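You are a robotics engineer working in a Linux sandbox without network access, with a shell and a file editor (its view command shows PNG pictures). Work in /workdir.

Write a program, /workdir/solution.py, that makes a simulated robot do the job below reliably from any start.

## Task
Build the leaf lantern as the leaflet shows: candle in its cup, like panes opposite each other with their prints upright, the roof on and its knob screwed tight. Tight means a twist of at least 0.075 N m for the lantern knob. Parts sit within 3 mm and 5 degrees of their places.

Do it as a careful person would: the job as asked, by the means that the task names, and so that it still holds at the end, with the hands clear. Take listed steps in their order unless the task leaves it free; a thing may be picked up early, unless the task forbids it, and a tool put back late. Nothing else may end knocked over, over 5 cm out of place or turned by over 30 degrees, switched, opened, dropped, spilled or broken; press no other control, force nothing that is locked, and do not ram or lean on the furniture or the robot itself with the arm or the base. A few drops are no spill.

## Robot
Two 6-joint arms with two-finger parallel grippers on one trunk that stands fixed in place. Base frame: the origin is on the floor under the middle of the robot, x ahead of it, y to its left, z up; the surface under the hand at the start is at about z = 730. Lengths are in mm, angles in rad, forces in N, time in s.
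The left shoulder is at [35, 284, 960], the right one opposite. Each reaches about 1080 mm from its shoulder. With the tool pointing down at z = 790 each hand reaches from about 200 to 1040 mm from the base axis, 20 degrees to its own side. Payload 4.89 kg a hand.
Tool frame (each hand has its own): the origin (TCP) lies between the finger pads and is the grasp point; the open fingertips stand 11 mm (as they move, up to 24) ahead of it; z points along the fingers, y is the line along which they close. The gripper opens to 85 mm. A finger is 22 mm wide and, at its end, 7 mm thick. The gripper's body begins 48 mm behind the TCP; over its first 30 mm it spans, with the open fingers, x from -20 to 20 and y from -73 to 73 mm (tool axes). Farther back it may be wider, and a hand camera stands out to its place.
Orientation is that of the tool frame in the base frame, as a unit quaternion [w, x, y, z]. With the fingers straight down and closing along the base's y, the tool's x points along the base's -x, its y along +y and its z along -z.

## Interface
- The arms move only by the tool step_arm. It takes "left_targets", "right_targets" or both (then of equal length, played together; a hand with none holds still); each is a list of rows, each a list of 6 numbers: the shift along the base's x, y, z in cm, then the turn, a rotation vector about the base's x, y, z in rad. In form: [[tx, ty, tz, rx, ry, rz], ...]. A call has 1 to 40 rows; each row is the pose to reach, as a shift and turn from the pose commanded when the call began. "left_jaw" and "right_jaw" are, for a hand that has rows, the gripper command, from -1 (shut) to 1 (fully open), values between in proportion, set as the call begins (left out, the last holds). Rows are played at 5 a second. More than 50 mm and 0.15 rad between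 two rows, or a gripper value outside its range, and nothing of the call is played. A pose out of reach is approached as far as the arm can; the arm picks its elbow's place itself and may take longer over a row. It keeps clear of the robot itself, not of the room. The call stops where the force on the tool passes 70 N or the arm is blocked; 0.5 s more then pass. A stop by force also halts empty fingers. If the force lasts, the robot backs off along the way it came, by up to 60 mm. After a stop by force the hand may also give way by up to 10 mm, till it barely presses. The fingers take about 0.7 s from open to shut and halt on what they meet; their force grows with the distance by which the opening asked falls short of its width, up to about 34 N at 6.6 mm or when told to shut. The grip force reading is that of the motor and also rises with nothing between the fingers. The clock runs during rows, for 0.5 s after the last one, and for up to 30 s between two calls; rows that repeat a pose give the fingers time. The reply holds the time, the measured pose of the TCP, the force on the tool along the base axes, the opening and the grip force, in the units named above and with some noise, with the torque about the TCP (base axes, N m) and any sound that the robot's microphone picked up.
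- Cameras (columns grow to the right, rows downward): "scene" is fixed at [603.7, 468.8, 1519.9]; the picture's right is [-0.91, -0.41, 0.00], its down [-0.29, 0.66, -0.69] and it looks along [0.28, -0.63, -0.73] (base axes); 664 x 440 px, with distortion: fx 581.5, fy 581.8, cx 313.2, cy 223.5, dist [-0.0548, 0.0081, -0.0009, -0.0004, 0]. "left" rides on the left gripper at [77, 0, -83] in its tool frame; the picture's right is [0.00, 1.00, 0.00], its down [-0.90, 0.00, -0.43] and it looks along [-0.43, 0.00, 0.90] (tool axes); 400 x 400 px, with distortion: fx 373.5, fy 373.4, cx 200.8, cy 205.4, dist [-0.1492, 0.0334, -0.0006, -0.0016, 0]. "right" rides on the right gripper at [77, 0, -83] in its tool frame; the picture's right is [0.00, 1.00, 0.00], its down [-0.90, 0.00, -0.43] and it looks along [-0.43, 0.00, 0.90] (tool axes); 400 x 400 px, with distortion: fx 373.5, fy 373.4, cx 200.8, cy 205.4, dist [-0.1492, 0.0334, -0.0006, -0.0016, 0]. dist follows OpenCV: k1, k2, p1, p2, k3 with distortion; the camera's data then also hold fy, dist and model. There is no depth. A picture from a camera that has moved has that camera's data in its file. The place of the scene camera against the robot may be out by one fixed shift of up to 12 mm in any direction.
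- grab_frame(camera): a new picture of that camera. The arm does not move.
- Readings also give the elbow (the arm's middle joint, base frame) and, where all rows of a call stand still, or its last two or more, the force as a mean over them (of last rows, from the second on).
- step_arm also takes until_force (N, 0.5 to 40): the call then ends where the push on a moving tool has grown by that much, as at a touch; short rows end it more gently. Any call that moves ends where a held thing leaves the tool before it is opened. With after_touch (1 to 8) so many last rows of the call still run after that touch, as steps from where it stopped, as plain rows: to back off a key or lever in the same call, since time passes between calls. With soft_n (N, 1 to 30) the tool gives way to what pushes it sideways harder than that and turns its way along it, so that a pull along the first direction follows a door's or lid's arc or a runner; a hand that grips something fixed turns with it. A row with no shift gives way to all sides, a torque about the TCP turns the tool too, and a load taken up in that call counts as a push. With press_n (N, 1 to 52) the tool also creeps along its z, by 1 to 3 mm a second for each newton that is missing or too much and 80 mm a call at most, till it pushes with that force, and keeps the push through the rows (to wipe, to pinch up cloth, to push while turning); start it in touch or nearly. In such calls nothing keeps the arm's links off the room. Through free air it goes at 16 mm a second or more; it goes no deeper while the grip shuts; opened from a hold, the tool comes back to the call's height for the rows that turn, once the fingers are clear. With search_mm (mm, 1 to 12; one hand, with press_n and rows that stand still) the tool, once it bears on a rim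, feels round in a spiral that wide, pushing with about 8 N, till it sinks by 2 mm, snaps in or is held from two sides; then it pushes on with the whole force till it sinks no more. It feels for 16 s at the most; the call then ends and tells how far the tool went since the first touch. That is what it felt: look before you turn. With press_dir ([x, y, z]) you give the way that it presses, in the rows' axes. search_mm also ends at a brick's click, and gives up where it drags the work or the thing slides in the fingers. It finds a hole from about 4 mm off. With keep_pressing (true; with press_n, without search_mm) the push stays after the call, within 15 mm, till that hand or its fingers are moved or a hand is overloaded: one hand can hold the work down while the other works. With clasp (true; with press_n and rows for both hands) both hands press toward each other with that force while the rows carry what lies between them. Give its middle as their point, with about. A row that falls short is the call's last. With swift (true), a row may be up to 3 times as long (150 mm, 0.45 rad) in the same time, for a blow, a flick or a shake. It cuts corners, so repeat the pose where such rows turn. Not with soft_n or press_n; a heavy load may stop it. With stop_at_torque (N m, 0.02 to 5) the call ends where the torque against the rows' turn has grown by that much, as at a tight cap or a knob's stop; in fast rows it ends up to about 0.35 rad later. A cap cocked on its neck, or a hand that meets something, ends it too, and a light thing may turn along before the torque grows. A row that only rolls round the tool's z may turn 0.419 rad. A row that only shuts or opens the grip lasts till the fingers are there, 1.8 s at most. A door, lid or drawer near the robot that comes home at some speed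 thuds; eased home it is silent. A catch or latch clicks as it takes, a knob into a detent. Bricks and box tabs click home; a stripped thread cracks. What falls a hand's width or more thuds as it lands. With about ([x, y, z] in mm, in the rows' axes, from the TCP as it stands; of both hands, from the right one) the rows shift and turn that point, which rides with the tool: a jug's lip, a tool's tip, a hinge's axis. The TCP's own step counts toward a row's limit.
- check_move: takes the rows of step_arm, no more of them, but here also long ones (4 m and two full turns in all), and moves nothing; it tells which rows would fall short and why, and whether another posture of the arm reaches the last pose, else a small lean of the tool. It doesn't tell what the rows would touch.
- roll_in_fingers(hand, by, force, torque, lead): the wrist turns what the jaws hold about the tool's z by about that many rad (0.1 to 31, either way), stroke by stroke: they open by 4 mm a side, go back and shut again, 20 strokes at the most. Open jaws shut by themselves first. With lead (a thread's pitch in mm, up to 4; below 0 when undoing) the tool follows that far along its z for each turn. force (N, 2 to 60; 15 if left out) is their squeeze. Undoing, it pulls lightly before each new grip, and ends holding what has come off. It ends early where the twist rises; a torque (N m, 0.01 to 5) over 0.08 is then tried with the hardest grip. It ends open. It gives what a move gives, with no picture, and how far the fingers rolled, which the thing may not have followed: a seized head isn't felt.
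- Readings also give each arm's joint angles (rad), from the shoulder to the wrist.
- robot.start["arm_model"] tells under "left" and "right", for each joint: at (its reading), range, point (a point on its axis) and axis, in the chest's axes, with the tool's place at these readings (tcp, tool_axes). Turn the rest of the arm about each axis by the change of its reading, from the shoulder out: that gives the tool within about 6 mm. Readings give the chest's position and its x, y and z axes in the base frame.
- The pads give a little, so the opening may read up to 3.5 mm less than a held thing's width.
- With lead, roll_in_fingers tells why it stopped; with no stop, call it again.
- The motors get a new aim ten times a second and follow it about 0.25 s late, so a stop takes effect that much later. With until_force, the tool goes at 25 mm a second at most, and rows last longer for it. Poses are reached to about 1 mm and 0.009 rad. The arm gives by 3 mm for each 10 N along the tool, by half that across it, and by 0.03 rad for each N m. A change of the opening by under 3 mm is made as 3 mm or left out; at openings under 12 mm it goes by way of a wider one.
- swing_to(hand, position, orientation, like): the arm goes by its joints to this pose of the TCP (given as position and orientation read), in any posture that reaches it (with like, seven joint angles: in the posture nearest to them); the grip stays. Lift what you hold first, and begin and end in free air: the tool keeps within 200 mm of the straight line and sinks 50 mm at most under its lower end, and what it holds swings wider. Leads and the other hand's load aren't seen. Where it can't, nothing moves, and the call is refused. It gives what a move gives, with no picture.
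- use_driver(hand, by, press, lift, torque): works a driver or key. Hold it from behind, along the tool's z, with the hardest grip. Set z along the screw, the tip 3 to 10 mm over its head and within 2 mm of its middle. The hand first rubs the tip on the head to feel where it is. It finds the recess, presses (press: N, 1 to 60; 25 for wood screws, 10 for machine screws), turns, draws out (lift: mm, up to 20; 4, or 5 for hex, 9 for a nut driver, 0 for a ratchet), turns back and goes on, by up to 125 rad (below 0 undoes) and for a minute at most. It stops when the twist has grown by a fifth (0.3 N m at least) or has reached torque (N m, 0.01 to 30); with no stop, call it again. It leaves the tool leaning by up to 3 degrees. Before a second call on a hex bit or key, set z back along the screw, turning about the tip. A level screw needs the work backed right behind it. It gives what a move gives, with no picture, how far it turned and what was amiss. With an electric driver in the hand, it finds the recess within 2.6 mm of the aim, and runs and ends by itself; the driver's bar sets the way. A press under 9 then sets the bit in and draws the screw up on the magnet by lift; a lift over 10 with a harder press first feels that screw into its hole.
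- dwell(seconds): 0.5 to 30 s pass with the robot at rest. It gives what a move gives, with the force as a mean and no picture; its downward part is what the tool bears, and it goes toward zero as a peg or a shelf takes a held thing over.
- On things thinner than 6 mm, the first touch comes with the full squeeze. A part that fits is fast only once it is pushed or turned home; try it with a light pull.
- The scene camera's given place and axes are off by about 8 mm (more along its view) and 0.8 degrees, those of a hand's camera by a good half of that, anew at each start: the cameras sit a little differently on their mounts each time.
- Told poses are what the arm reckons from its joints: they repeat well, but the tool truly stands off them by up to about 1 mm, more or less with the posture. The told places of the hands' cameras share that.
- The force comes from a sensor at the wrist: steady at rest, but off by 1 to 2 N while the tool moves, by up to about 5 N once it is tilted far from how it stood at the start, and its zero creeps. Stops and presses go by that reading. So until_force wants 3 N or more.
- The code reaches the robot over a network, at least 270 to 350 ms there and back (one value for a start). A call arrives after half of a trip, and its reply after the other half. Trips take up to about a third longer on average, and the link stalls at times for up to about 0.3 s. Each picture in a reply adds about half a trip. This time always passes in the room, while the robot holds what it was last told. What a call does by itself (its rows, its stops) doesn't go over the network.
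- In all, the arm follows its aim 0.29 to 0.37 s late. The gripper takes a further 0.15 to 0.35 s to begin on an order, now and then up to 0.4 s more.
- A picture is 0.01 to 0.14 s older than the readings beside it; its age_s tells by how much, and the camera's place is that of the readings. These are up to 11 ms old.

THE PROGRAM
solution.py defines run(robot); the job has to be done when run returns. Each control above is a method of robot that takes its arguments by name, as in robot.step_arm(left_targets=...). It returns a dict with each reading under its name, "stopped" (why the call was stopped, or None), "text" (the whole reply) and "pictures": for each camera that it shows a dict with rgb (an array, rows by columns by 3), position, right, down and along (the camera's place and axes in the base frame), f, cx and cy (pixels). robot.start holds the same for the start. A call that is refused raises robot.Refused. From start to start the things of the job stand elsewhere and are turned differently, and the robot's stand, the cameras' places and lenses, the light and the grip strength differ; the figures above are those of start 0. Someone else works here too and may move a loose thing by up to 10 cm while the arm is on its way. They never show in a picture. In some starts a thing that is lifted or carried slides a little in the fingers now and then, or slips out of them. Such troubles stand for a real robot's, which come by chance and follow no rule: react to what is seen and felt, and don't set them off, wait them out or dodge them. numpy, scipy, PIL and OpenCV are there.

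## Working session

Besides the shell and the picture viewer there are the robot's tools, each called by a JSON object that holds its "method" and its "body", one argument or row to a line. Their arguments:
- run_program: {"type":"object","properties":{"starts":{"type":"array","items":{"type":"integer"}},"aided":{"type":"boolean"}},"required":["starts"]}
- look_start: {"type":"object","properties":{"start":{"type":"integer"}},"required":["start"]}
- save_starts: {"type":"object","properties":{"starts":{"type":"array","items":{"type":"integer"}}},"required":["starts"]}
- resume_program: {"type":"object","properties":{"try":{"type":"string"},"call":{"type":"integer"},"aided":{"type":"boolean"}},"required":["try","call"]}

Start 0 reads:
t: 0.0
left_position: [524.9, 196.7, 1086.3]
left_orientation: [0.0, 0.0, 1.0, 0.0]
left_contact_force: [0.0, 0.0, 0.0]
left_torque: [0.0, 0.0, 0.0]
left_grip_width: 85.1
left_finger_force: 0.0
left_joint angles: [0.185, 0.023, 0.0, 1.691, 1.716, 1.571, 0.185]
left_elbow: [69.1, 410.9, 1384.9]
right_position: [663.8, -262.1, 1072.5]
right_orientation: [-0.001, 0.001, 1.0, 0.0]
right_contact_force: [0.0, 0.0, 0.0]
right_torque: [0.0, 0.0, 0.0]
right_grip_width: 85.1
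right_finger_force: 0.0
right_joint angles: [0.038, 0.29, 0.0, 1.415, 1.703, 1.571, 0.04]
right_elbow: [181.0, -408.0, 1367.3]
chest position: [0.1, -0.0, 960.1]
chest axes: [[1.0, 0.0, 0.0], [0.0, 1.0, 0.0], [0.0, 0.0, 1.0]]
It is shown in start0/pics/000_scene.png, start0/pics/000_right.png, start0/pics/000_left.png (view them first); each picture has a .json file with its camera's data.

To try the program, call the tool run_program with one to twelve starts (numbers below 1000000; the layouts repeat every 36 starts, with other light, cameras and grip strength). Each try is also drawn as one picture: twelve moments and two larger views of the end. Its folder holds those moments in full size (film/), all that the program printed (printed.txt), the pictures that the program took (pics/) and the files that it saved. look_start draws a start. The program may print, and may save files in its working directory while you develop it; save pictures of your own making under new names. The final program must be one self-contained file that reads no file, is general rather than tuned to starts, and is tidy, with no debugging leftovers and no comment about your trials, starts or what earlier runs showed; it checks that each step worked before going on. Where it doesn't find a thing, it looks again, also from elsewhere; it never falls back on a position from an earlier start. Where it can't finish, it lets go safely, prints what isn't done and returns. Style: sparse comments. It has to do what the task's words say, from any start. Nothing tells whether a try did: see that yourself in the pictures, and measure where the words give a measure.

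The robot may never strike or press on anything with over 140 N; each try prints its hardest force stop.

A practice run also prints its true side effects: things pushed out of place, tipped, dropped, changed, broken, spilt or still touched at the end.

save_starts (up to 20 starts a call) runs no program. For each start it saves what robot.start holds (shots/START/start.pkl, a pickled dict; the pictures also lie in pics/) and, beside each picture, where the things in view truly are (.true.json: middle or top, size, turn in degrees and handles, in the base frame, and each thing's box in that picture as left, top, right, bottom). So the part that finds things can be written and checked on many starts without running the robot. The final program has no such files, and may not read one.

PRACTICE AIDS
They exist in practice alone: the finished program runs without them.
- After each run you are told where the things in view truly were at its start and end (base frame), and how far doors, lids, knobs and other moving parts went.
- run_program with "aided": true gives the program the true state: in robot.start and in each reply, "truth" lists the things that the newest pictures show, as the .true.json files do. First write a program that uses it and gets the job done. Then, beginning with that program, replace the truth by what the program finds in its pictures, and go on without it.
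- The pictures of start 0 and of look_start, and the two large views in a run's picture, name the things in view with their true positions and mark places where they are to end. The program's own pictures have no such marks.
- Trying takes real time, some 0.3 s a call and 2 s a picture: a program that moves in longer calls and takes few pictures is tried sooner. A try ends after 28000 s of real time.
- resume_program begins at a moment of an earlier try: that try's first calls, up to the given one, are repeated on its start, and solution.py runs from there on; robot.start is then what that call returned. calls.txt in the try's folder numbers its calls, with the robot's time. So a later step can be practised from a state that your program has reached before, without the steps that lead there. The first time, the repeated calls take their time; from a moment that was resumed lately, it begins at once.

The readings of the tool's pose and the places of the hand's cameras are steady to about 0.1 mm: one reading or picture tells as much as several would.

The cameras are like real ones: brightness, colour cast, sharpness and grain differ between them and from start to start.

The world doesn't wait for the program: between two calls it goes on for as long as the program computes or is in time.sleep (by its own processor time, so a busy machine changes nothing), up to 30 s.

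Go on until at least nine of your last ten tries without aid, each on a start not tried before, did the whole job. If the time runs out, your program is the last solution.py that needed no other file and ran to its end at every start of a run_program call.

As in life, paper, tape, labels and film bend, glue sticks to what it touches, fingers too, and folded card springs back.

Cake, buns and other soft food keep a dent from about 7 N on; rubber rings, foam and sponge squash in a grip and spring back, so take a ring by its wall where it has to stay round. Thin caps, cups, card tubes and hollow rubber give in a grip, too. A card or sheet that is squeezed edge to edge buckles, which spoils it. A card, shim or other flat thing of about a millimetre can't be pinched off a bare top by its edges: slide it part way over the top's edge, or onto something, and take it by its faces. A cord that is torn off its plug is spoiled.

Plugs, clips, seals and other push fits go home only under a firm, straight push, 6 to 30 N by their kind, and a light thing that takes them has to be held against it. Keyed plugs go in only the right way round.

```bash
cd /workdir; ls -laR . | head -50; cat start0/pics/*.json; nproc; free -g; python3 -c "import cv2, scipy, numpy, PIL; print(cv2.__version__, scipy.__version__, numpy.__version__, PIL.__version__)"
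```

```text
.:
total 16
drwxr-xr-x  4 agent agent 4096 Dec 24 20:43 .
drwxr-xr-x 22 root  root  4096 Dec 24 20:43 ..
drwxr-xr-x  2 agent agent 4096 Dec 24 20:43 pics
drwxr-xr-x  3 agent agent 4096 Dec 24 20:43 start0

./pics:
total 8
drwxr-xr-x 2 agent agent 4096 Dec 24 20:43 .
drwxr-xr-x 4 agent agent 4096 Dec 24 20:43 ..

./start0:
total 12
drwxr-xr-x 3 agent agent 4096 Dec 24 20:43 .
drwxr-xr-x 4 agent agent 4096 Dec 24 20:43 ..
drwxr-xr-x 2 agent agent 4096 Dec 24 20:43 pics

./start0/pics:
total 832
drwxr-xr-x 2 agent agent   4096 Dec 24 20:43 .
drwxr-xr-x 3 agent agent   4096 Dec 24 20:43 ..
-rw-r--r-- 1 agent agent    275 Jan  1  1970 000_left.json
-rw-r--r-- 1 agent agent 199881 Jan  1  1970 000_left.png
-rw-r--r-- 1 agent agent    273 Jan  1  1970 000_right.json
-rw-r--r-- 1 agent agent 212749 Jan  1  1970 000_right.png
-rw-r--r-- 1 agent agent    276 Jan  1  1970 000_scene.json
-rw-r--r-- 1 agent agent 416802 Jan  1  1970 000_scene.png
{"position": [447.7, 197.5, 1170.4], "right": [0.0002, 1.0, -0.0001], "down": [0.9024, -0.0001, 0.4307], "along": [0.4307, -0.0002, -0.9024], "f": 373.5, "cx": 200.8, "cy": 205.4, "fy": 373.4, "dist": [-0.1492, 0.0334, -0.0006, -0.0016, 0], "model": "radial", "age_s": 0.038}{"position": [587.6, -261.5, 1155.7], "right": [0.0016, 1.0, 0.0006], "down": [0.903, -0.0017, 0.4296], "along": [0.4296, -0.0002, -0.903], "f": 373.5, "cx": 200.8, "cy": 205.4, "fy": 373.4, "dist": [-0.1492, 0.0334, -0.0006, -0.0016, 0], "model": "radial", "age_s": 0.048}{"position": [603.7, 468.8, 1519.9], "right": [-0.9142, -0.4053, 0.0], "down": [-0.2945, 0.6643, -0.687], "along": [0.2785, -0.6281, -0.7266], "f": 581.5, "cx": 313.2, "cy": 223.5, "fy": 581.8, "dist": [-0.0548, 0.0081, -0.0009, -0.0004, 0], "model": "radial", "age_s": 0.035}2
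               total        used        free      shared  buff/cache   available
Mem:               3           0           3           0           0           3
Swap:              0           0           0
4.12.0 1.16.1 2.3.5 12.3.0
```

View /workdir/start0/pics/000_scene.png

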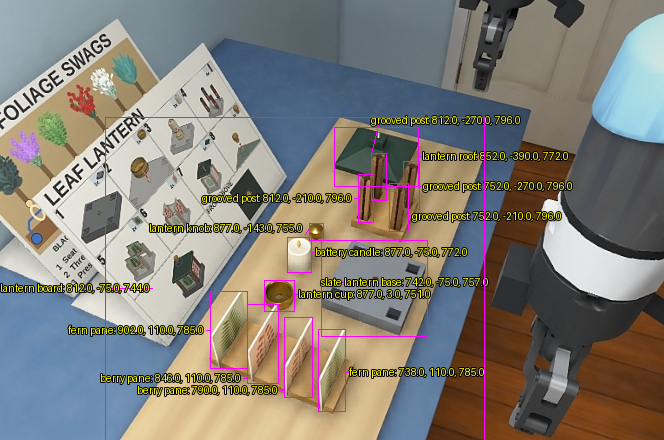

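View /workdir/start0/pics/000_right.png

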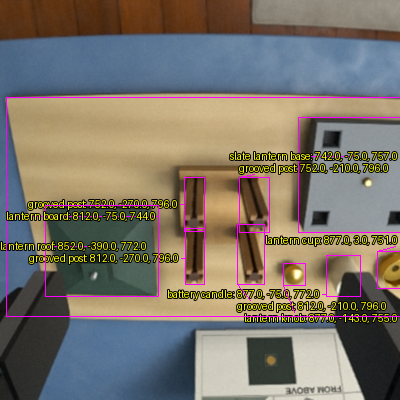

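View /workdir/start0/pics/000_left.png

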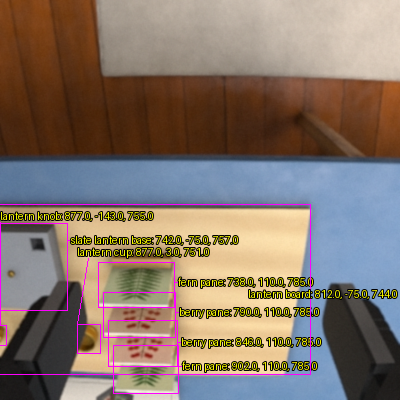

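{"method": "save_starts", "body": {
  "starts": [0,1,2,3,4,5,6,7,8,9,10,11,12,13,14,15,16,17,18,19]
}}

```text
shots/0: start.pkl, pics/000_scene.true.json, pics/000_right.true.json, pics/000_left.true.json
shots/1: start.pkl, pics/000_scene.true.json, pics/000_right.true.json, pics/000_left.true.json
shots/2: start.pkl, pics/000_scene.true.json, pics/000_right.true.json, pics/000_left.true.json
shots/3: start.pkl, pics/000_scene.true.json, pics/000_right.true.json, pics/000_left.true.json
shots/4: start.pkl, pics/000_scene.true.json, pics/000_right.true.json, pics/000_left.true.json
shots/5: start.pkl, pics/000_scene.true.json, pics/000_right.true.json, pics/000_left.true.json
shots/6: start.pkl, pics/000_scene.true.json, pics/000_right.true.json, pics/000_left.true.json
shots/7: start.pkl, pics/000_scene.true.json, pics/000_right.true.json, pics/000_left.true.json
shots/8: start.pkl, pics/000_scene.true.json, pics/000_right.true.json, pics/000_left.true.json
shots/9: start.pkl, pics/000_scene.true.json, pics/000_right.true.json, pics/000_left.true.json
shots/10: start.pkl, pics/000_scene.true.json, pics/000_right.true.json, pics/000_left.true.json
shots/11: start.pkl, pics/000_scene.true.json, pics/000_right.true.json, pics/000_left.true.json
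shots/12: start.pkl, pics/000_scene.true.json, pics/000_right.true.json, pics/000_left.true.json
shots/13: start.pkl, pics/000_scene.true.json, pics/000_right.true.json, pics/000_left.true.json
shots/14: start.pkl, pics/000_scene.true.json, pics/000_right.true.json, pics/000_left.true.json
shots/15: start.pkl, pics/000_scene.true.json, pics/000_right.true.json, pics/000_left.true.json
shots/16: start.pkl, pics/000_scene.true.json, pics/000_right.true.json, pics/000_left.true.json
shots/17: start.pkl, pics/000_scene.true.json, pics/000_right.true.json, pics/000_left.true.json
shots/18: start.pkl, pics/000_scene.true.json, pics/000_right.true.json, pics/000_left.true.json
shots/19: start.pkl, pics/000_scene.true.json, pics/000_right.true.json, pics/000_left.true.json
```

```bash
cd /workdir; ls shots/0 shots/0/pics; cat shots/0/pics/000_scene.true.json; echo; python3 -c "
import pickle
s=pickle.load(open('shots/0/start.pkl','rb'))
for k,v in s.items():
    if k=='pictures':
        for c,p in v.items():
            print(c,{a:(b if a!='rgb' else b.shape) for a,b in p.items()})
    else: print(k,repr(v))
"
```

```text
shots/0:
pics
start.pkl

shots/0/pics:
000_left.json
000_left.png
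000_left.true.json
000_right.json
000_right.png
000_right.true.json
000_scene.json
000_scene.png
000_scene.true.json
{"time_s": 0.0, "things": [{"name": "lantern cup", "centre": [877.0, 3.0, 751.0], "size": [47.0, 47.0, 20.0], "yaw": -90.0, "tilt": 0, "foot_top_z": [741.0, 761.0], "box": [264, 280, 294, 311]}, {"name": "battery candle", "centre": [877.0, -75.0, 772.0], "size": [40.0, 40.0, 63.0], "yaw": -90.0, "tilt": 0, "foot_top_z": [741.0, 804.0], "box": [287, 237, 311, 272]}, {"name": "grooved post", "centre": [752.0, -210.0, 796.0], "size": [18.0, 18.0, 110.0], "yaw": -90.0, "tilt": 0, "foot_top_z": [741.0, 851.0], "box": [389, 183, 408, 231]}, {"name": "grooved post", "centre": [752.0, -270.0, 796.0], "size": [18.0, 18.0, 110.0], "yaw": -90.0, "tilt": 0, "foot_top_z": [741.0, 851.0], "box": [403, 161, 419, 209]}, {"name": "grooved post", "centre": [812.0, -210.0, 796.0], "size": [18.0, 18.0, 110.0], "yaw": -90.0, "tilt": 0, "foot_top_z": [741.0, 851.0], "box": [358, 174, 373, 222]}, {"name": "grooved post", "centre": [812.0, -270.0, 796.0], "size": [18.0, 18.0, 110.0], "yaw": -90.0, "tilt": 0, "foot_top_z": [741.0, 851.0], "box": [371, 153, 386, 200]}, {"name": "fern pane", "centre": [738.0, 110.0, 785.0], "size": [85.0, 3.0, 88.0], "yaw": -90.0, "tilt": 2, "foot_top_z": [741.0, 829.0], "box": [318, 329, 345, 411]}, {"name": "fern pane", "centre": [902.0, 110.0, 785.0], "size": [85.0, 3.0, 88.0], "yaw": -90.0, "tilt": 0, "foot_top_z": [741.0, 829.0], "box": [210, 291, 247, 368]}, {"name": "berry pane", "centre": [790.0, 110.0, 785.0], "size": [85.0, 3.0, 88.0], "yaw": -90.0, "tilt": 2, "foot_top_z": [741.0, 829.0], "box": [284, 317, 312, 397]}, {"name": "berry pane", "centre": [846.0, 110.0, 785.0], "size": [85.0, 3.0, 88.0], "yaw": -90.0, "tilt": 2, "foot_top_z":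 [741.0, 829.0], "box": [247, 304, 278, 383]}, {"name": "lantern roof", "centre": [852.0, -390.0, 772.0], "size": [132.0, 132.0, 62.0], "yaw": -90.0, "tilt": 0, "foot_top_z": [741.0, 803.0], "box": [334, 127, 418, 186]}, {"name": "lantern knob", "centre": [877.0, -143.0, 755.0], "size": [25.0, 25.0, 28.0], "yaw": -90.0, "tilt": 0, "foot_top_z": [741.0, 769.0], "box": [309, 223, 323, 240]}, {"name": "slate lantern base", "centre": [742.0, -75.0, 757.0], "size": [132.0, 132.0, 32.0], "yaw": -90.0, "tilt": 0, "foot_top_z": [741.0, 773.0], "box": [321, 240, 427, 336]}, {"name": "lantern board", "centre": [812.0, -75.0, 744.0], "size": [820.0, 320.0, 29.0], "yaw": -90.0, "tilt": 0, "foot_top_z": [730.0, 759.0], "box": [105, 117, 484, 461]}]}
stopped None
text 't: 0.0\nleft_position: [524.9, 196.7, 1086.3]\nleft_orientation: [0.0, 0.0, 1.0, 0.0]\nleft_contact_force: [0.0, 0.0, 0.0]\nleft_torque: [0.0, 0.0, 0.0]\nleft_grip_width: 85.1\nleft_finger_force: 0.0\nleft_joint angles: [0.185, 0.023, 0.0, 1.691, 1.716, 1.571, 0.185]\nleft_elbow: [69.1, 410.9, 1384.9]\nright_position: [663.8, -262.1, 1072.5]\nright_orientation: [-0.001, 0.001, 1.0, 0.0]\nright_contact_force: [0.0, 0.0, 0.0]\nright_torque: [0.0, 0.0, 0.0]\nright_grip_width: 85.1\nright_finger_force: 0.0\nright_joint angles: [0.038, 0.29, 0.0, 1.415, 1.703, 1.571, 0.04]\nright_elbow: [181.0, -408.0, 1367.3]\nchest position: [0.1, -0.0, 960.1]\nchest axes: [[1.0, 0.0, 0.0], [0.0, 1.0, 0.0], [0.0, 0.0, 1.0]]'
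t 0.0
left_position [524.9, 196.7, 1086.3]
left_orientation [0.0, 0.0, 1.0, 0.0]
left_contact_force [0.0, 0.0, 0.0]
left_torque [0.0, 0.0, 0.0]
left_grip_width 85.1
left_finger_force 0.0
left_joint angles [0.185, 0.023, 0.0, 1.691, 1.716, 1.571, 0.185]
left_elbow [69.1, 410.9, 1384.9]
right_position [663.8, -262.1, 1072.5]
right_orientation [-0.001, 0.001, 1.0, 0.0]
right_contact_force [0.0, 0.0, 0.0]
right_torque [0.0, 0.0, 0.0]
right_grip_width 85.1
right_finger_force 0.0
right_joint angles [0.038, 0.29, 0.0, 1.415, 1.703, 1.571, 0.04]
right_elbow [181.0, -408.0, 1367.3]
chest position [0.1, -0.0, 960.1]
chest axes [[1.0, 0.0, 0.0], [0.0, 1.0, 0.0], [0.0, 0.0, 1.0]]
scene {'position': array([ 603.7,  468.8, 1519.9]), 'right': array([-0.9142, -0.4053,  0.    ]), 'down': array([-0.2945,  0.6643, -0.687 ]), 'along': array([ 0.2785, -0.6281, -0.7266]), 'f': 581.5, 'cx': 313.2, 'cy': 223.5, 'fy': 581.8, 'dist': array([-0.0548,  0.0081, -0.0009, -0.0004,  0.    ]), 'model': 'radial', 'age_s': 0.035, 'rgb': (440, 664, 3)}
right {'position': array([ 587.6, -261.5, 1155.7]), 'right': array([1.6e-03, 1.0e+00, 6.0e-04]), 'down': array([ 0.903 , -0.0017,  0.4296]), 'along': array([ 4.296e-01, -2.000e-04, -9.030e-01]), 'f': 373.5, 'cx': 200.8, 'cy': 205.4, 'fy': 373.4, 'dist': array([-0.1492,  0.0334, -0.0006, -0.0016,  0.    ]), 'model': 'radial', 'age_s': 0.048, 'rgb': (400, 400, 3)}
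left {'position': array([ 447.7,  197.5, 1170.4]), 'right': array([ 2.e-04,  1.e+00, -1.e-04]), 'down': array([ 9.024e-01, -1.000e-04,  4.307e-01]), 'along': array([ 4.307e-01, -2.000e-04, -9.024e-01]), 'f': 373.5, 'cx': 200.8, 'cy': 205.4, 'fy': 373.4, 'dist': array([-0.1492,  0.0334, -0.0006, -0.0016,  0.    ]), 'model': 'radial', 'age_s': 0.038, 'rgb': (400, 400, 3)}
arm_model {'left': {'at': [0.18483, 0.02356, 0.0, 1.69192, 1.71566, 1.57062, 0.18466], 'range': [[-2.96706, 2.96706], [-1.65806, 1.95477], [0.0, 0.0], [0.03491, 2.86234], [-1.15192, 4.76475], [-2.96706, 2.96706], [-3.05433, 3.05433]], 'point': [[60.0, 420.0, 0.0], [34.7, 284.3, 0.0], [34.7, 284.3, 0.0], [68.5, 411.3, 424.9], [449.8, 340.0, 368.4], [426.5, 215.2, 368.4], [524.8, 196.8, 268.4]], 'axis': [[0.0, 0.0, -1.0], [0.1837, 0.983, 0.0], [0.0, 0.0, 0.0], [0.1837, 0.983, 0.0], [-0.1837, -0.983, 0.0], [0.983, -0.1837, 0.0002], [-0.0001, 0.0003, 1.0]], 'slides': [False, False, False, False, False, False, False], 'tcp': [524.8, 196.7, 126.3], 'tool_axes': [[-1.0, 0.0002, -0.0001], [0.0002, 1.0, -0.0003], [0.0001, -0.0003, -1.0]]}, 'right': {'at': [0.03892, 0.28938, 0.0, 1.41581, 1.70414, 1.5701, 0.04014], 'range': [[-2.96706, 2.96706], [-1.65806, 1.95477], [0.0, 0.0], [0.03491, 2.86234], [-1.15192, 4.76475], [-2.96706, 2.96706], [-3.05433, 3.05433]], 'point': [[60.0, -420.0, 0.0], [54.6, -282.1, 0.0], [54.6, -282.1, 0.0], [180.9, -408.3, 407.3], [569.1, -393.2, 354.8], [564.1, -266.3, 354.8], [664.0, -262.4, 254.7]], 'axis': [[0.0, 0.0, 1.0], [-0.0388, 0.9992, 0.0], [0.0, 0.0, 0.0], [-0.0388, 0.9992, 0.0], [0.0388, -0.9992, 0.0], [-0.9992, -0.0388, 0.0011], [-0.0011, 0.0006, -1.0]], 'slides': [False, False, False, False, False, False, False], 'tcp': [663.8, -262.3, 112.6], 'tool_axes': [[-1.0, 0.0012, 0.0011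], [0.0012, 1.0, 0.0006], [-0.0011, 0.0006, -1.0]]}}
```

{"method": "save_starts", "body": {
  "starts": [20,21,22,23,24,25,26,27,28,29,30,31,32,33,34,35]
}}

```text
shots/20: start.pkl, pics/000_scene.true.json, pics/000_right.true.json, pics/000_left.true.json
shots/21: start.pkl, pics/000_scene.true.json, pics/000_right.true.json, pics/000_left.true.json
shots/22: start.pkl, pics/000_scene.true.json, pics/000_right.true.json, pics/000_left.true.json
shots/23: start.pkl, pics/000_scene.true.json, pics/000_right.true.json, pics/000_left.true.json
shots/24: start.pkl, pics/000_scene.true.json, pics/000_right.true.json, pics/000_left.true.json
shots/25: start.pkl, pics/000_scene.true.json, pics/000_right.true.json, pics/000_left.true.json
shots/26: start.pkl, pics/000_scene.true.json, pics/000_right.true.json, pics/000_left.true.json
shots/27: start.pkl, pics/000_scene.true.json, pics/000_right.true.json, pics/000_left.true.json
shots/28: start.pkl, pics/000_scene.true.json, pics/000_right.true.json, pics/000_left.true.json
shots/29: start.pkl, pics/000_scene.true.json, pics/000_right.true.json, pics/000_left.true.json
shots/30: start.pkl, pics/000_scene.true.json, pics/000_right.true.json, pics/000_left.true.json
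shots/31: start.pkl, pics/000_scene.true.json, pics/000_right.true.json, pics/000_left.true.json
shots/32: start.pkl, pics/000_scene.true.json, pics/000_right.true.json, pics/000_left.true.json
shots/33: start.pkl, pics/000_scene.true.json, pics/000_right.true.json, pics/000_left.true.json
shots/34: start.pkl, pics/000_scene.true.json, pics/000_right.true.json, pics/000_left.true.json
shots/35: start.pkl, pics/000_scene.true.json, pics/000_right.true.json, pics/000_left.true.json
```

```bash
cd /workdir; mkdir -p v; cat > summ.py <<'E'
import json,pickle,numpy as np
for s in range(36):
    T={}
    things=json.load(open(f'shots/{s}/pics/000_scene.true.json'))['things']
    st=pickle.load(open(f'shots/{s}/start.pkl','rb'))
    print('==',s, 'L',st['left_position'],'R',st['right_position'],'cam',st['pictures']['scene']['position'], st['pictures']['scene']['rgb'].shape, 'chest', st['chest position'])
    for t in things:
        print('   ',t['name'],t['centre'],t['size'],t['yaw'],t['tilt'])
E
python3 summ.py | head -150
python3 -c "
import pickle,cv2,numpy as np
for k in range(3):
    ims=[pickle.load(open(f'shots/{s}/start.pkl','rb'))['pictures']['scene']['rgb'] for s in range(12*k,12*k+12)]
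    ims=[cv2.resize(i,(664,440)) for i in ims]
    m=np.vstack([np.hstack(ims[i*3:i*3+3]) for i in range(4)])
    cv2.imwrite(f'v/sc{k}.png',m[...,::-1])
"
```

```text
== 0 L [524.9, 196.7, 1086.3] R [663.8, -262.1, 1072.5] cam [ 603.7  468.8 1519.9] (440, 664, 3) chest [0.1, -0.0, 960.1]
    lantern cup [877.0, 3.0, 751.0] [47.0, 47.0, 20.0] -90.0 0
    battery candle [877.0, -75.0, 772.0] [40.0, 40.0, 63.0] -90.0 0
    grooved post [752.0, -210.0, 796.0] [18.0, 18.0, 110.0] -90.0 0
    grooved post [752.0, -270.0, 796.0] [18.0, 18.0, 110.0] -90.0 0
    grooved post [812.0, -210.0, 796.0] [18.0, 18.0, 110.0] -90.0 0
    grooved post [812.0, -270.0, 796.0] [18.0, 18.0, 110.0] -90.0 0
    fern pane [738.0, 110.0, 785.0] [85.0, 3.0, 88.0] -90.0 2
    fern pane [902.0, 110.0, 785.0] [85.0, 3.0, 88.0] -90.0 0
    berry pane [790.0, 110.0, 785.0] [85.0, 3.0, 88.0] -90.0 2
    berry pane [846.0, 110.0, 785.0] [85.0, 3.0, 88.0] -90.0 2
    lantern roof [852.0, -390.0, 772.0] [132.0, 132.0, 62.0] -90.0 0
    lantern knob [877.0, -143.0, 755.0] [25.0, 25.0, 28.0] -90.0 0
    slate lantern base [742.0, -75.0, 757.0] [132.0, 132.0, 32.0] -90.0 0
    lantern board [812.0, -75.0, 744.0] [820.0, 320.0, 29.0] -90.0 0
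== 1 L [514.6, 222.2, 1064.0] R [587.6, -319.0, 1097.5] cam [ 539.2 -770.7 1446.8] (440, 664, 3) chest [0.1, 0.2, 960.1]
    lantern cup [877.0, 3.0, 751.0] [47.0, 47.0, 20.0] -90.0 0
    battery candle [877.0, -75.0, 772.0] [40.0, 40.0, 63.0] -90.0 0
    grooved post [752.0, -210.0, 796.0] [18.0, 18.0, 110.0] -90.0 0
    grooved post [752.0, -270.0, 796.0] [18.0, 18.0, 110.0] -90.0 0
    grooved post [812.0, -210.0, 796.0] [18.0, 18.0, 110.0] -90.0 0
    grooved post [812.0, -270.0, 796.0] [18.0, 18.0, 110.0] -90.0 0
    fern pane [738.0, 110.0, 785.0] [85.0, 3.0, 88.0] -90.0 2
    fern pane [902.0, 110.0, 785.0] [85.0, 3.0, 88.0] -90.0 0
    berry pane [790.0, 110.0, 785.0] [85.0, 3.0, 88.0] -90.0 2
    berry pane [846.0, 110.0, 785.0] [85.0, 3.0, 88.0] -90.0 2
    lantern roof [852.0, -390.0, 772.0] [132.0, 132.0, 62.0] -90.0 0
    lantern knob [877.0, -143.0, 755.0] [25.0, 25.0, 28.0] -90.0 0
    slate lantern base [742.0, -75.0, 757.0] [132.0, 132.0, 32.0] -90.0 0
== 2 L [679.3, 374.1, 1029.5] R [549.1, -110.9, 1065.2] cam [ 535.1 -460.4 1529.1] (440, 664, 3) chest [-0.1, -0.2, 959.9]
    lantern cup [877.0, 153.0, 751.0] [47.0, 47.0, 20.0] -90.0 0
    battery candle [877.0, 75.0, 772.0] [40.0, 40.0, 63.0] -90.0 0
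    grooved post [752.0, -60.0, 796.0] [18.0, 18.0, 110.0] -90.0 0
    grooved post [752.0, -120.0, 796.0] [18.0, 18.0, 110.0] -90.0 0
    grooved post [812.0, -60.0, 796.0] [18.0, 18.0, 110.0] -90.0 0
    grooved post [812.0, -120.0, 796.0] [18.0, 18.0, 110.0] -90.0 0
    fern pane [738.0, 260.0, 785.0] [85.0, 3.0, 88.0] -90.0 2
    fern pane [902.0, 260.0, 785.0] [85.0, 3.0, 88.0] -90.0 0
    berry pane [790.0, 260.0, 785.0] [85.0, 3.0, 88.0] -90.0 2
    berry pane [846.0, 260.0, 785.0] [85.0, 3.0, 88.0] -90.0 2
    lantern roof [852.0, -240.0, 772.0] [132.0, 132.0, 62.0] -90.0 0
    lantern knob [877.0, 7.0, 755.0] [25.0, 25.0, 28.0] -90.0 0
    slate lantern base [742.0, 75.0, 757.0] [132.0, 132.0, 32.0] -90.0 0
    lantern board [812.0, 75.0, 744.0] [820.0, 320.0, 29.0] -90.0 0
== 3 L [613.4, 318.7, 1099.9] R [587.7, -212.9, 1010.6] cam [ 593.2  643.5 1403.4] (440, 664, 3) chest [-0.0, -0.0, 960.1]
    lantern cup [877.0, 103.0, 751.0] [47.0, 47.0, 20.0] -90.0 0
    battery candle [877.0, 25.0, 772.0] [40.0, 40.0, 63.0] -90.0 0
    grooved post [752.0, -110.0, 796.0] [18.0, 18.0, 110.0] -90.0 0
    grooved post [752.0, -170.0, 796.0] [18.0, 18.0, 110.0] -90.0 0
    grooved post [812.0, -110.0, 796.0] [18.0, 18.0, 110.0] -90.0 0
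    grooved post [812.0, -170.0, 796.0] [18.0, 18.0, 110.0] -90.0 0
    fern pane [738.0, 210.0, 785.0] [85.0, 3.0, 88.0] -90.0 2
    fern pane [902.0, 210.0, 785.0] [85.0, 3.0, 88.0] -90.0 0
    berry pane [790.0, 210.0, 785.0] [85.0, 3.0, 88.0] -90.0 2
    berry pane [846.0, 210.0, 785.0] [85.0, 3.0, 88.0] -90.0 2
    lantern roof [852.0, -290.0, 772.0] [132.0, 132.0, 62.0] -90.0 0
    lantern knob [877.0, -43.0, 755.0] [25.0, 25.0, 28.0] -90.0 0
    slate lantern base [742.0, 25.0, 757.0] [132.0, 132.0, 32.0] -90.0 0
    lantern board [812.0, 25.0, 744.0] [820.0, 320.0, 29.0] -90.0 0
== 4 L [643.9, 260.9, 1108.3] R [645.6, -290.5, 1014.9] cam [ 519.7   42.6 1713.6] (440, 664, 3) chest [0.1, 0.0, 960.0]
    lantern cup [877.0, 53.0, 751.0] [47.0, 47.0, 20.0] -90.0 0
    battery candle [877.0, -25.0, 772.0] [40.0, 40.0, 63.0] -90.0 0
    grooved post [752.0, -160.0, 796.0] [18.0, 18.0, 110.0] -90.0 0
    grooved post [752.0, -220.0, 796.0] [18.0, 18.0, 110.0] -90.0 0
    grooved post [812.0, -160.0, 796.0] [18.0, 18.0, 110.0] -90.0 0
    grooved post [812.0, -220.0, 796.0] [18.0, 18.0, 110.0] -90.0 0
    fern pane [738.0, 160.0, 785.0] [85.0, 3.0, 88.0] -90.0 2
    fern pane [902.0, 160.0, 785.0] [85.0, 3.0, 88.0] -90.0 0
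    berry pane [790.0, 160.0, 785.0] [85.0, 3.0, 88.0] -90.0 2
    berry pane [846.0, 160.0, 785.0] [85.0, 3.0, 88.0] -90.0 2
    lantern roof [852.0, -340.0, 772.0] [132.0, 132.0, 62.0] -90.0 0
    lantern knob [877.0, -93.0, 755.0] [25.0, 25.0, 28.0] -90.0 0
    slate lantern base [742.0, -25.0, 757.0] [132.0, 132.0, 32.0] -90.0 0
    lantern board [812.0, -25.0, 744.0] [820.0, 320.0, 29.0] -90.0 0
== 5 L [605.7, 325.0, 1066.8] R [600.6, -142.2, 1032.8] cam [ 563.2 -689.7 1361.5] (440, 664, 3) chest [0.0, 0.1, 959.9]
    lantern cup [877.0, 103.0, 751.0] [47.0, 47.0, 20.0] -90.0 0
    battery candle [877.0, 25.0, 772.0] [40.0, 40.0, 63.0] -90.0 0
    grooved post [752.0, -110.0, 796.0] [18.0, 18.0, 110.0] -90.0 0
    grooved post [752.0, -170.0, 796.0] [18.0, 18.0, 110.0] -90.0 0
    grooved post [812.0, -110.0, 796.0] [18.0, 18.0, 110.0] -90.0 0
    grooved post [812.0, -170.0, 796.0] [18.0, 18.0, 110.0] -90.0 0
    fern pane [738.0, 210.0, 785.0] [85.0, 3.0, 88.0] -90.0 2
    fern pane [902.0, 210.0, 785.0] [85.0, 3.0, 88.0] -90.0 0
    berry pane [790.0, 210.0, 785.0] [85.0, 3.0, 88.0] -90.0 2
    berry pane [846.0, 210.0, 785.0] [85.0, 3.0, 88.0] -90.0 2
    lantern roof [852.0, -290.0, 772.0] [132.0, 132.0, 62.0] -90.0 0
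    lantern knob [877.0, -43.0, 755.0] [25.0, 25.0, 28.0] -90.0 0
    slate lantern base [742.0, 25.0, 757.0] [132.0, 132.0, 32.0] -90.0 0
    lantern board [812.0, 25.0, 744.0] [820.0, 320.0, 29.0] -90.0 0
== 6 L [705.3, 359.6, 1032.6] R [534.1, -169.4, 1017.4] cam [ 555.5 -497.6 1553.7] (440, 664, 3) chest [0.1, -0.1, 960.0]
    lantern cup [877.0, 103.0, 751.0] [47.0, 47.0, 20.0] -90.0 0
    battery candle [877.0, 25.0, 772.0] [40.0, 40.0, 63.0] -90.0 0
    grooved post [752.0, -110.0, 796.0] [18.0, 18.0, 110.0] -90.0 0
    grooved post [752.0, -170.0, 796.0] [18.0, 18.0, 110.0] -90.0 0
    grooved post [812.0, -110.0, 796.0] [18.0, 18.0, 110.0] -90.0 0
    grooved post [812.0, -170.0, 796.0] [18.0, 18.0, 110.0] -90.0 0
    fern pane [738.0, 210.0, 785.0] [85.0, 3.0, 88.0] -90.0 2
    fern pane [902.0, 210.0, 785.0] [85.0, 3.0, 88.0] -90.0 0
    berry pane [790.0, 210.0, 785.0] [85.0, 3.0, 88.0] -90.0 2
    berry pane [846.0, 210.0, 785.0] [85.0, 3.0, 88.0] -90.0 2
    lantern roof [852.0, -290.0, 772.0] [132.0, 132.0, 62.0] -90.0 0
    lantern knob [877.0, -43.0, 755.0] [25.0, 25.0, 28.0] -90.0 0
    slate lantern base [742.0, 25.0, 757.0] [132.0, 132.0, 32.0] -90.0 0
    bud posy [752.0, 708.0, 806.0] [25.0, 24.0, 140.0] -90.0 0
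    lantern board [812.0, 25.0, 744.0] [820.0, 320.0, 29.0] -90.0 0
== 7 L [491.3, 271.1, 1084.1] R [637.1, -168.0, 1074.6] cam [ 585.7  525.4 1556.1] (440, 664, 3) chest [-0.0, -0.1, 960.0]
    lantern cup [877.0, 103.0, 751.0] [47.0, 47.0, 20.0] -90.0 0
    battery candle [877.0, 25.0, 772.0] [40.0, 40.0, 63.0] -90.0 0
    grooved post [752.0, -110.0, 796.0] [18.0, 18.0, 110.0] -90.0 0
    grooved post [752.0, -170.0, 796.0] [18.0, 18.0, 110.0] -90.0 0
    grooved post [812.0, -110.0, 796.0] [18.0, 18.0, 110.0] -90.0 0
    grooved post [812.0, -170.0, 796.0] [18.0, 18.0, 110.0] -90.0 0
    fern pane [738.0, 210.0, 785.0] [85.0, 3.0, 88.0] -90.0 2
    fern pane [902.0, 210.0, 785.0] [85.0, 3.0, 88.0] -90.0 0
    berry pane [790.0, 210.0, 785.0] [85.0, 3.0, 88.0] -90.0 2
    berry pane [846.0, 210.0, 785.0] [85.0, 3.0, 88.0] -90.0 2
    lantern roof [852.0, -290.0, 772.0] [132.0, 132.0, 62.0] -90.0 0
    lantern knob [877.0, -43.0, 755.0] [25.0, 25.0, 28.0] -90.0 0
    slate lantern base [742.0, 25.0, 757.0] [132.0, 132.0, 32.0] -90.0 0
    lantern board [812.0, 25.0, 744.0] [820.0, 320.0, 29.0] -90.0 0
== 8 L [539.4, 278.2, 1059.3] R [625.7, -263.3, 1099.6] cam [ 649.8  517.7 1564.4] (440, 664, 3) chest [0.1, -0.2, 960.1]
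    lantern cup [927.0, 103.0, 751.0] [47.0, 47.0, 20.0] -90.0 0
    battery candle [927.0, 25.0, 772.0] [40.0, 40.0, 63.0] -90.0 0
    grooved post [802.0, -110.0, 796.0] [18.0, 18.0, 110.0] -90.0 0
    grooved post [802.0, -170.0, 796.0] [18.0, 18.0, 110.0] -90.0 0
    grooved post [862.0, -110.0, 796.0] [18.0, 18.0, 110.0] -90.0 0
    grooved post [862.0, -170.0, 796.0] [18.0, 18.0, 110.0] -90.0 0
    fern pane [788.0, 210.0, 785.0] [85.0, 3.0, 88.0] -90.0 2
    fern pane [952.0, 210.0, 785.0] [85.0, 3.0, 88.0] -90.0 0
    berry pane [840.0, 210.0, 785.0] [85.0, 3.0, 88.0] -90.0 2
    berry pane [896.0, 210.0, 785.0] [85.0, 3.0, 88.0] -90.0 2
    lantern roof [902.0, -290.0, 772.0] [132.0, 132.0, 62.0] -90.0 0
    lantern knob [927.0, -43.0, 755.0] [25.0, 25.0, 28.0] -90.0 0
== 9 L [538.3, 346.4, 1089.7] R [574.0, -194.1, 1041.7] cam [ 556.  -505.8 1566.4] (440, 664, 3) chest [0.0, 0.1, 960.1]
    lantern cup [877.0, 153.0, 751.0] [47.0, 47.0, 20.0] -90.0 0
    battery candle [877.0, 75.0, 772.0] [40.0, 40.0, 63.0] -90.0 0
    grooved post [752.0, -60.0, 796.0] [18.0, 18.0, 110.0] -90.0 0
    grooved post [752.0, -120.0, 796.0] [18.0, 18.0, 110.0] -90.0 0
    grooved post [812.0, -60.0, 796.0] [18.0, 18.0, 110.0] -90.0 0
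    grooved post [812.0, -120.0, 796.0] [18.0, 18.0, 110.0] -90.0 0
    fern pane [738.0, 260.0, 785.0] [85.0, 3.0, 88.0] -90.0 2
    fern pane [902.0, 260.0, 785.0] [85.0, 3.0, 88.0] -90.0 0
    berry pane [790.0, 260.0, 785.0] [85.0, 3.0, 88.0] -90.0 2
    berry pane [846.0, 260.0, 785.0] [85.0, 3.0, 88.0] -90.0 2
    lantern roof [852.0, -240.0, 772.0] [132.0, 132.0, 62.0] -90.0 0
    lantern knob [877.0, 7.0, 755.0] [25.0, 25.0, 28.0] -90.0 0
    slate lantern base [742.0, 75.0, 757.0] [132.0, 132.0, 32.0] -90.0 0
== 10 L [699.3, 279.4, 1033.1] R [504.5, -243.2, 1113.0] cam [ 595.4 -527.4 1573.1] (440, 664, 3) chest [-0.0, 0.1, 960.0]
    lantern cup [877.0, 53.0, 751.0] [47.0, 47.0, 20.0] -90.0 0
    battery candle [877.0, -25.0, 772.0] [40.0, 40.0, 63.0] -90.0 0Traceback (most recent call last):
  File "/workdir/summ.py", line 8, in <module>
    print('   ',t['name'],t['centre'],t['size'],t['yaw'],t['tilt'])
    ~~~~~^^^^^^^^^^^^^^^^^^^^^^^^^^^^^^^^^^^^^^^^^^^^^^^^^^^^^^^^^^
BrokenPipeError: [Errno 32] Broken pipe
```

```bash
cd /workdir; cat > summ.py <<'E'
import json,pickle,numpy as np
for s in range(36):
    things={}
    for c in ['scene','left','right']:
        for t in json.load(open(f'shots/{s}/pics/000_{c}.true.json'))['things']:
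            things[(t['name'],tuple(t['centre']))]=t
    st=pickle.load(open(f'shots/{s}/start.pkl','rb'))
    b=[t for t in things.values() if 'lantern base' in t['name']][0]
    bc=np.array(b['centre']);bc[2]=0
    print(s,b['name'],b['centre'],b['yaw'],'|',' '.join(f"{t['name'].replace('lantern ','')[:7]}({t['centre'][0]-bc[0]:.0f},{t['centre'][1]-bc[1]:.0f})" for t in sorted(things.values(),key=lambda t:(t['name'],t['centre'])) if t is not b), {tuple(t['size']) for t in things.values()}.__len__(), {t['yaw'] for t in things.values()})
E
python3 summ.py
```

```text
0 slate lantern base [742.0, -75.0, 757.0] -90.0 | battery(135,0) berry p(48,185) berry p(104,185) fern pa(-4,185) fern pa(160,185) grooved(10,-195) grooved(10,-135) grooved(70,-195) grooved(70,-135) board(70,0) cup(135,78) knob(135,-68) roof(110,-315) 8 {-90.0}
1 slate lantern base [742.0, -75.0, 757.0] -90.0 | battery(135,0) berry p(48,185) berry p(104,185) fern pa(-4,185) fern pa(160,185) grooved(10,-195) grooved(10,-135) grooved(70,-195) grooved(70,-135) cup(135,78) knob(135,-68) roof(110,-315) 7 {-90.0}
2 slate lantern base [742.0, 75.0, 757.0] -90.0 | battery(135,0) berry p(48,185) berry p(104,185) fern pa(-4,185) fern pa(160,185) grooved(10,-195) grooved(10,-135) grooved(70,-195) grooved(70,-135) board(70,0) cup(135,78) knob(135,-68) roof(110,-315) 8 {-90.0}
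3 slate lantern base [742.0, 25.0, 757.0] -90.0 | battery(135,0) berry p(48,185) berry p(104,185) fern pa(-4,185) fern pa(160,185) grooved(10,-195) grooved(10,-135) grooved(70,-195) grooved(70,-135) board(70,0) cup(135,78) knob(135,-68) roof(110,-315) 8 {-90.0}
4 slate lantern base [742.0, -25.0, 757.0] -90.0 | battery(135,0) berry p(48,185) berry p(104,185) fern pa(-4,185) fern pa(160,185) grooved(10,-195) grooved(10,-135) grooved(70,-195) grooved(70,-135) board(70,0) cup(135,78) knob(135,-68) roof(110,-315) 8 {-90.0}
5 slate lantern base [742.0, 25.0, 757.0] -90.0 | battery(135,0) berry p(48,185) berry p(104,185) fern pa(-4,185) fern pa(160,185) grooved(10,-195) grooved(10,-135) grooved(70,-195) grooved(70,-135) board(70,0) cup(135,78) knob(135,-68) roof(110,-315) 8 {-90.0}
6 slate lantern base [742.0, 25.0, 757.0] -90.0 | battery(135,0) berry p(48,185) berry p(104,185) bud pos(10,683) fern pa(-4,185) fern pa(160,185) grooved(10,-195) grooved(10,-135) grooved(70,-195) grooved(70,-135) board(70,0) cup(135,78) knob(135,-68) roof(110,-315) 9 {-90.0}
7 slate lantern base [742.0, 25.0, 757.0] -90.0 | battery(135,0) berry p(48,185) berry p(104,185) fern pa(-4,185) fern pa(160,185) grooved(10,-195) grooved(10,-135) grooved(70,-195) grooved(70,-135) board(70,0) cup(135,78) knob(135,-68) roof(110,-315) 8 {-90.0}Traceback (most recent call last):
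  File "/workdir/summ.py", line 8, in <module>
    b=[t for t in things.values() if 'lantern base' in t['name']][0]
      ~~~~~~~~~~~~~~~~~~~~~~~~~~~~~~~~~~~~~~~~~~~~~~~~~~~~~~~~~~~^^^
IndexError: list index out of range
```

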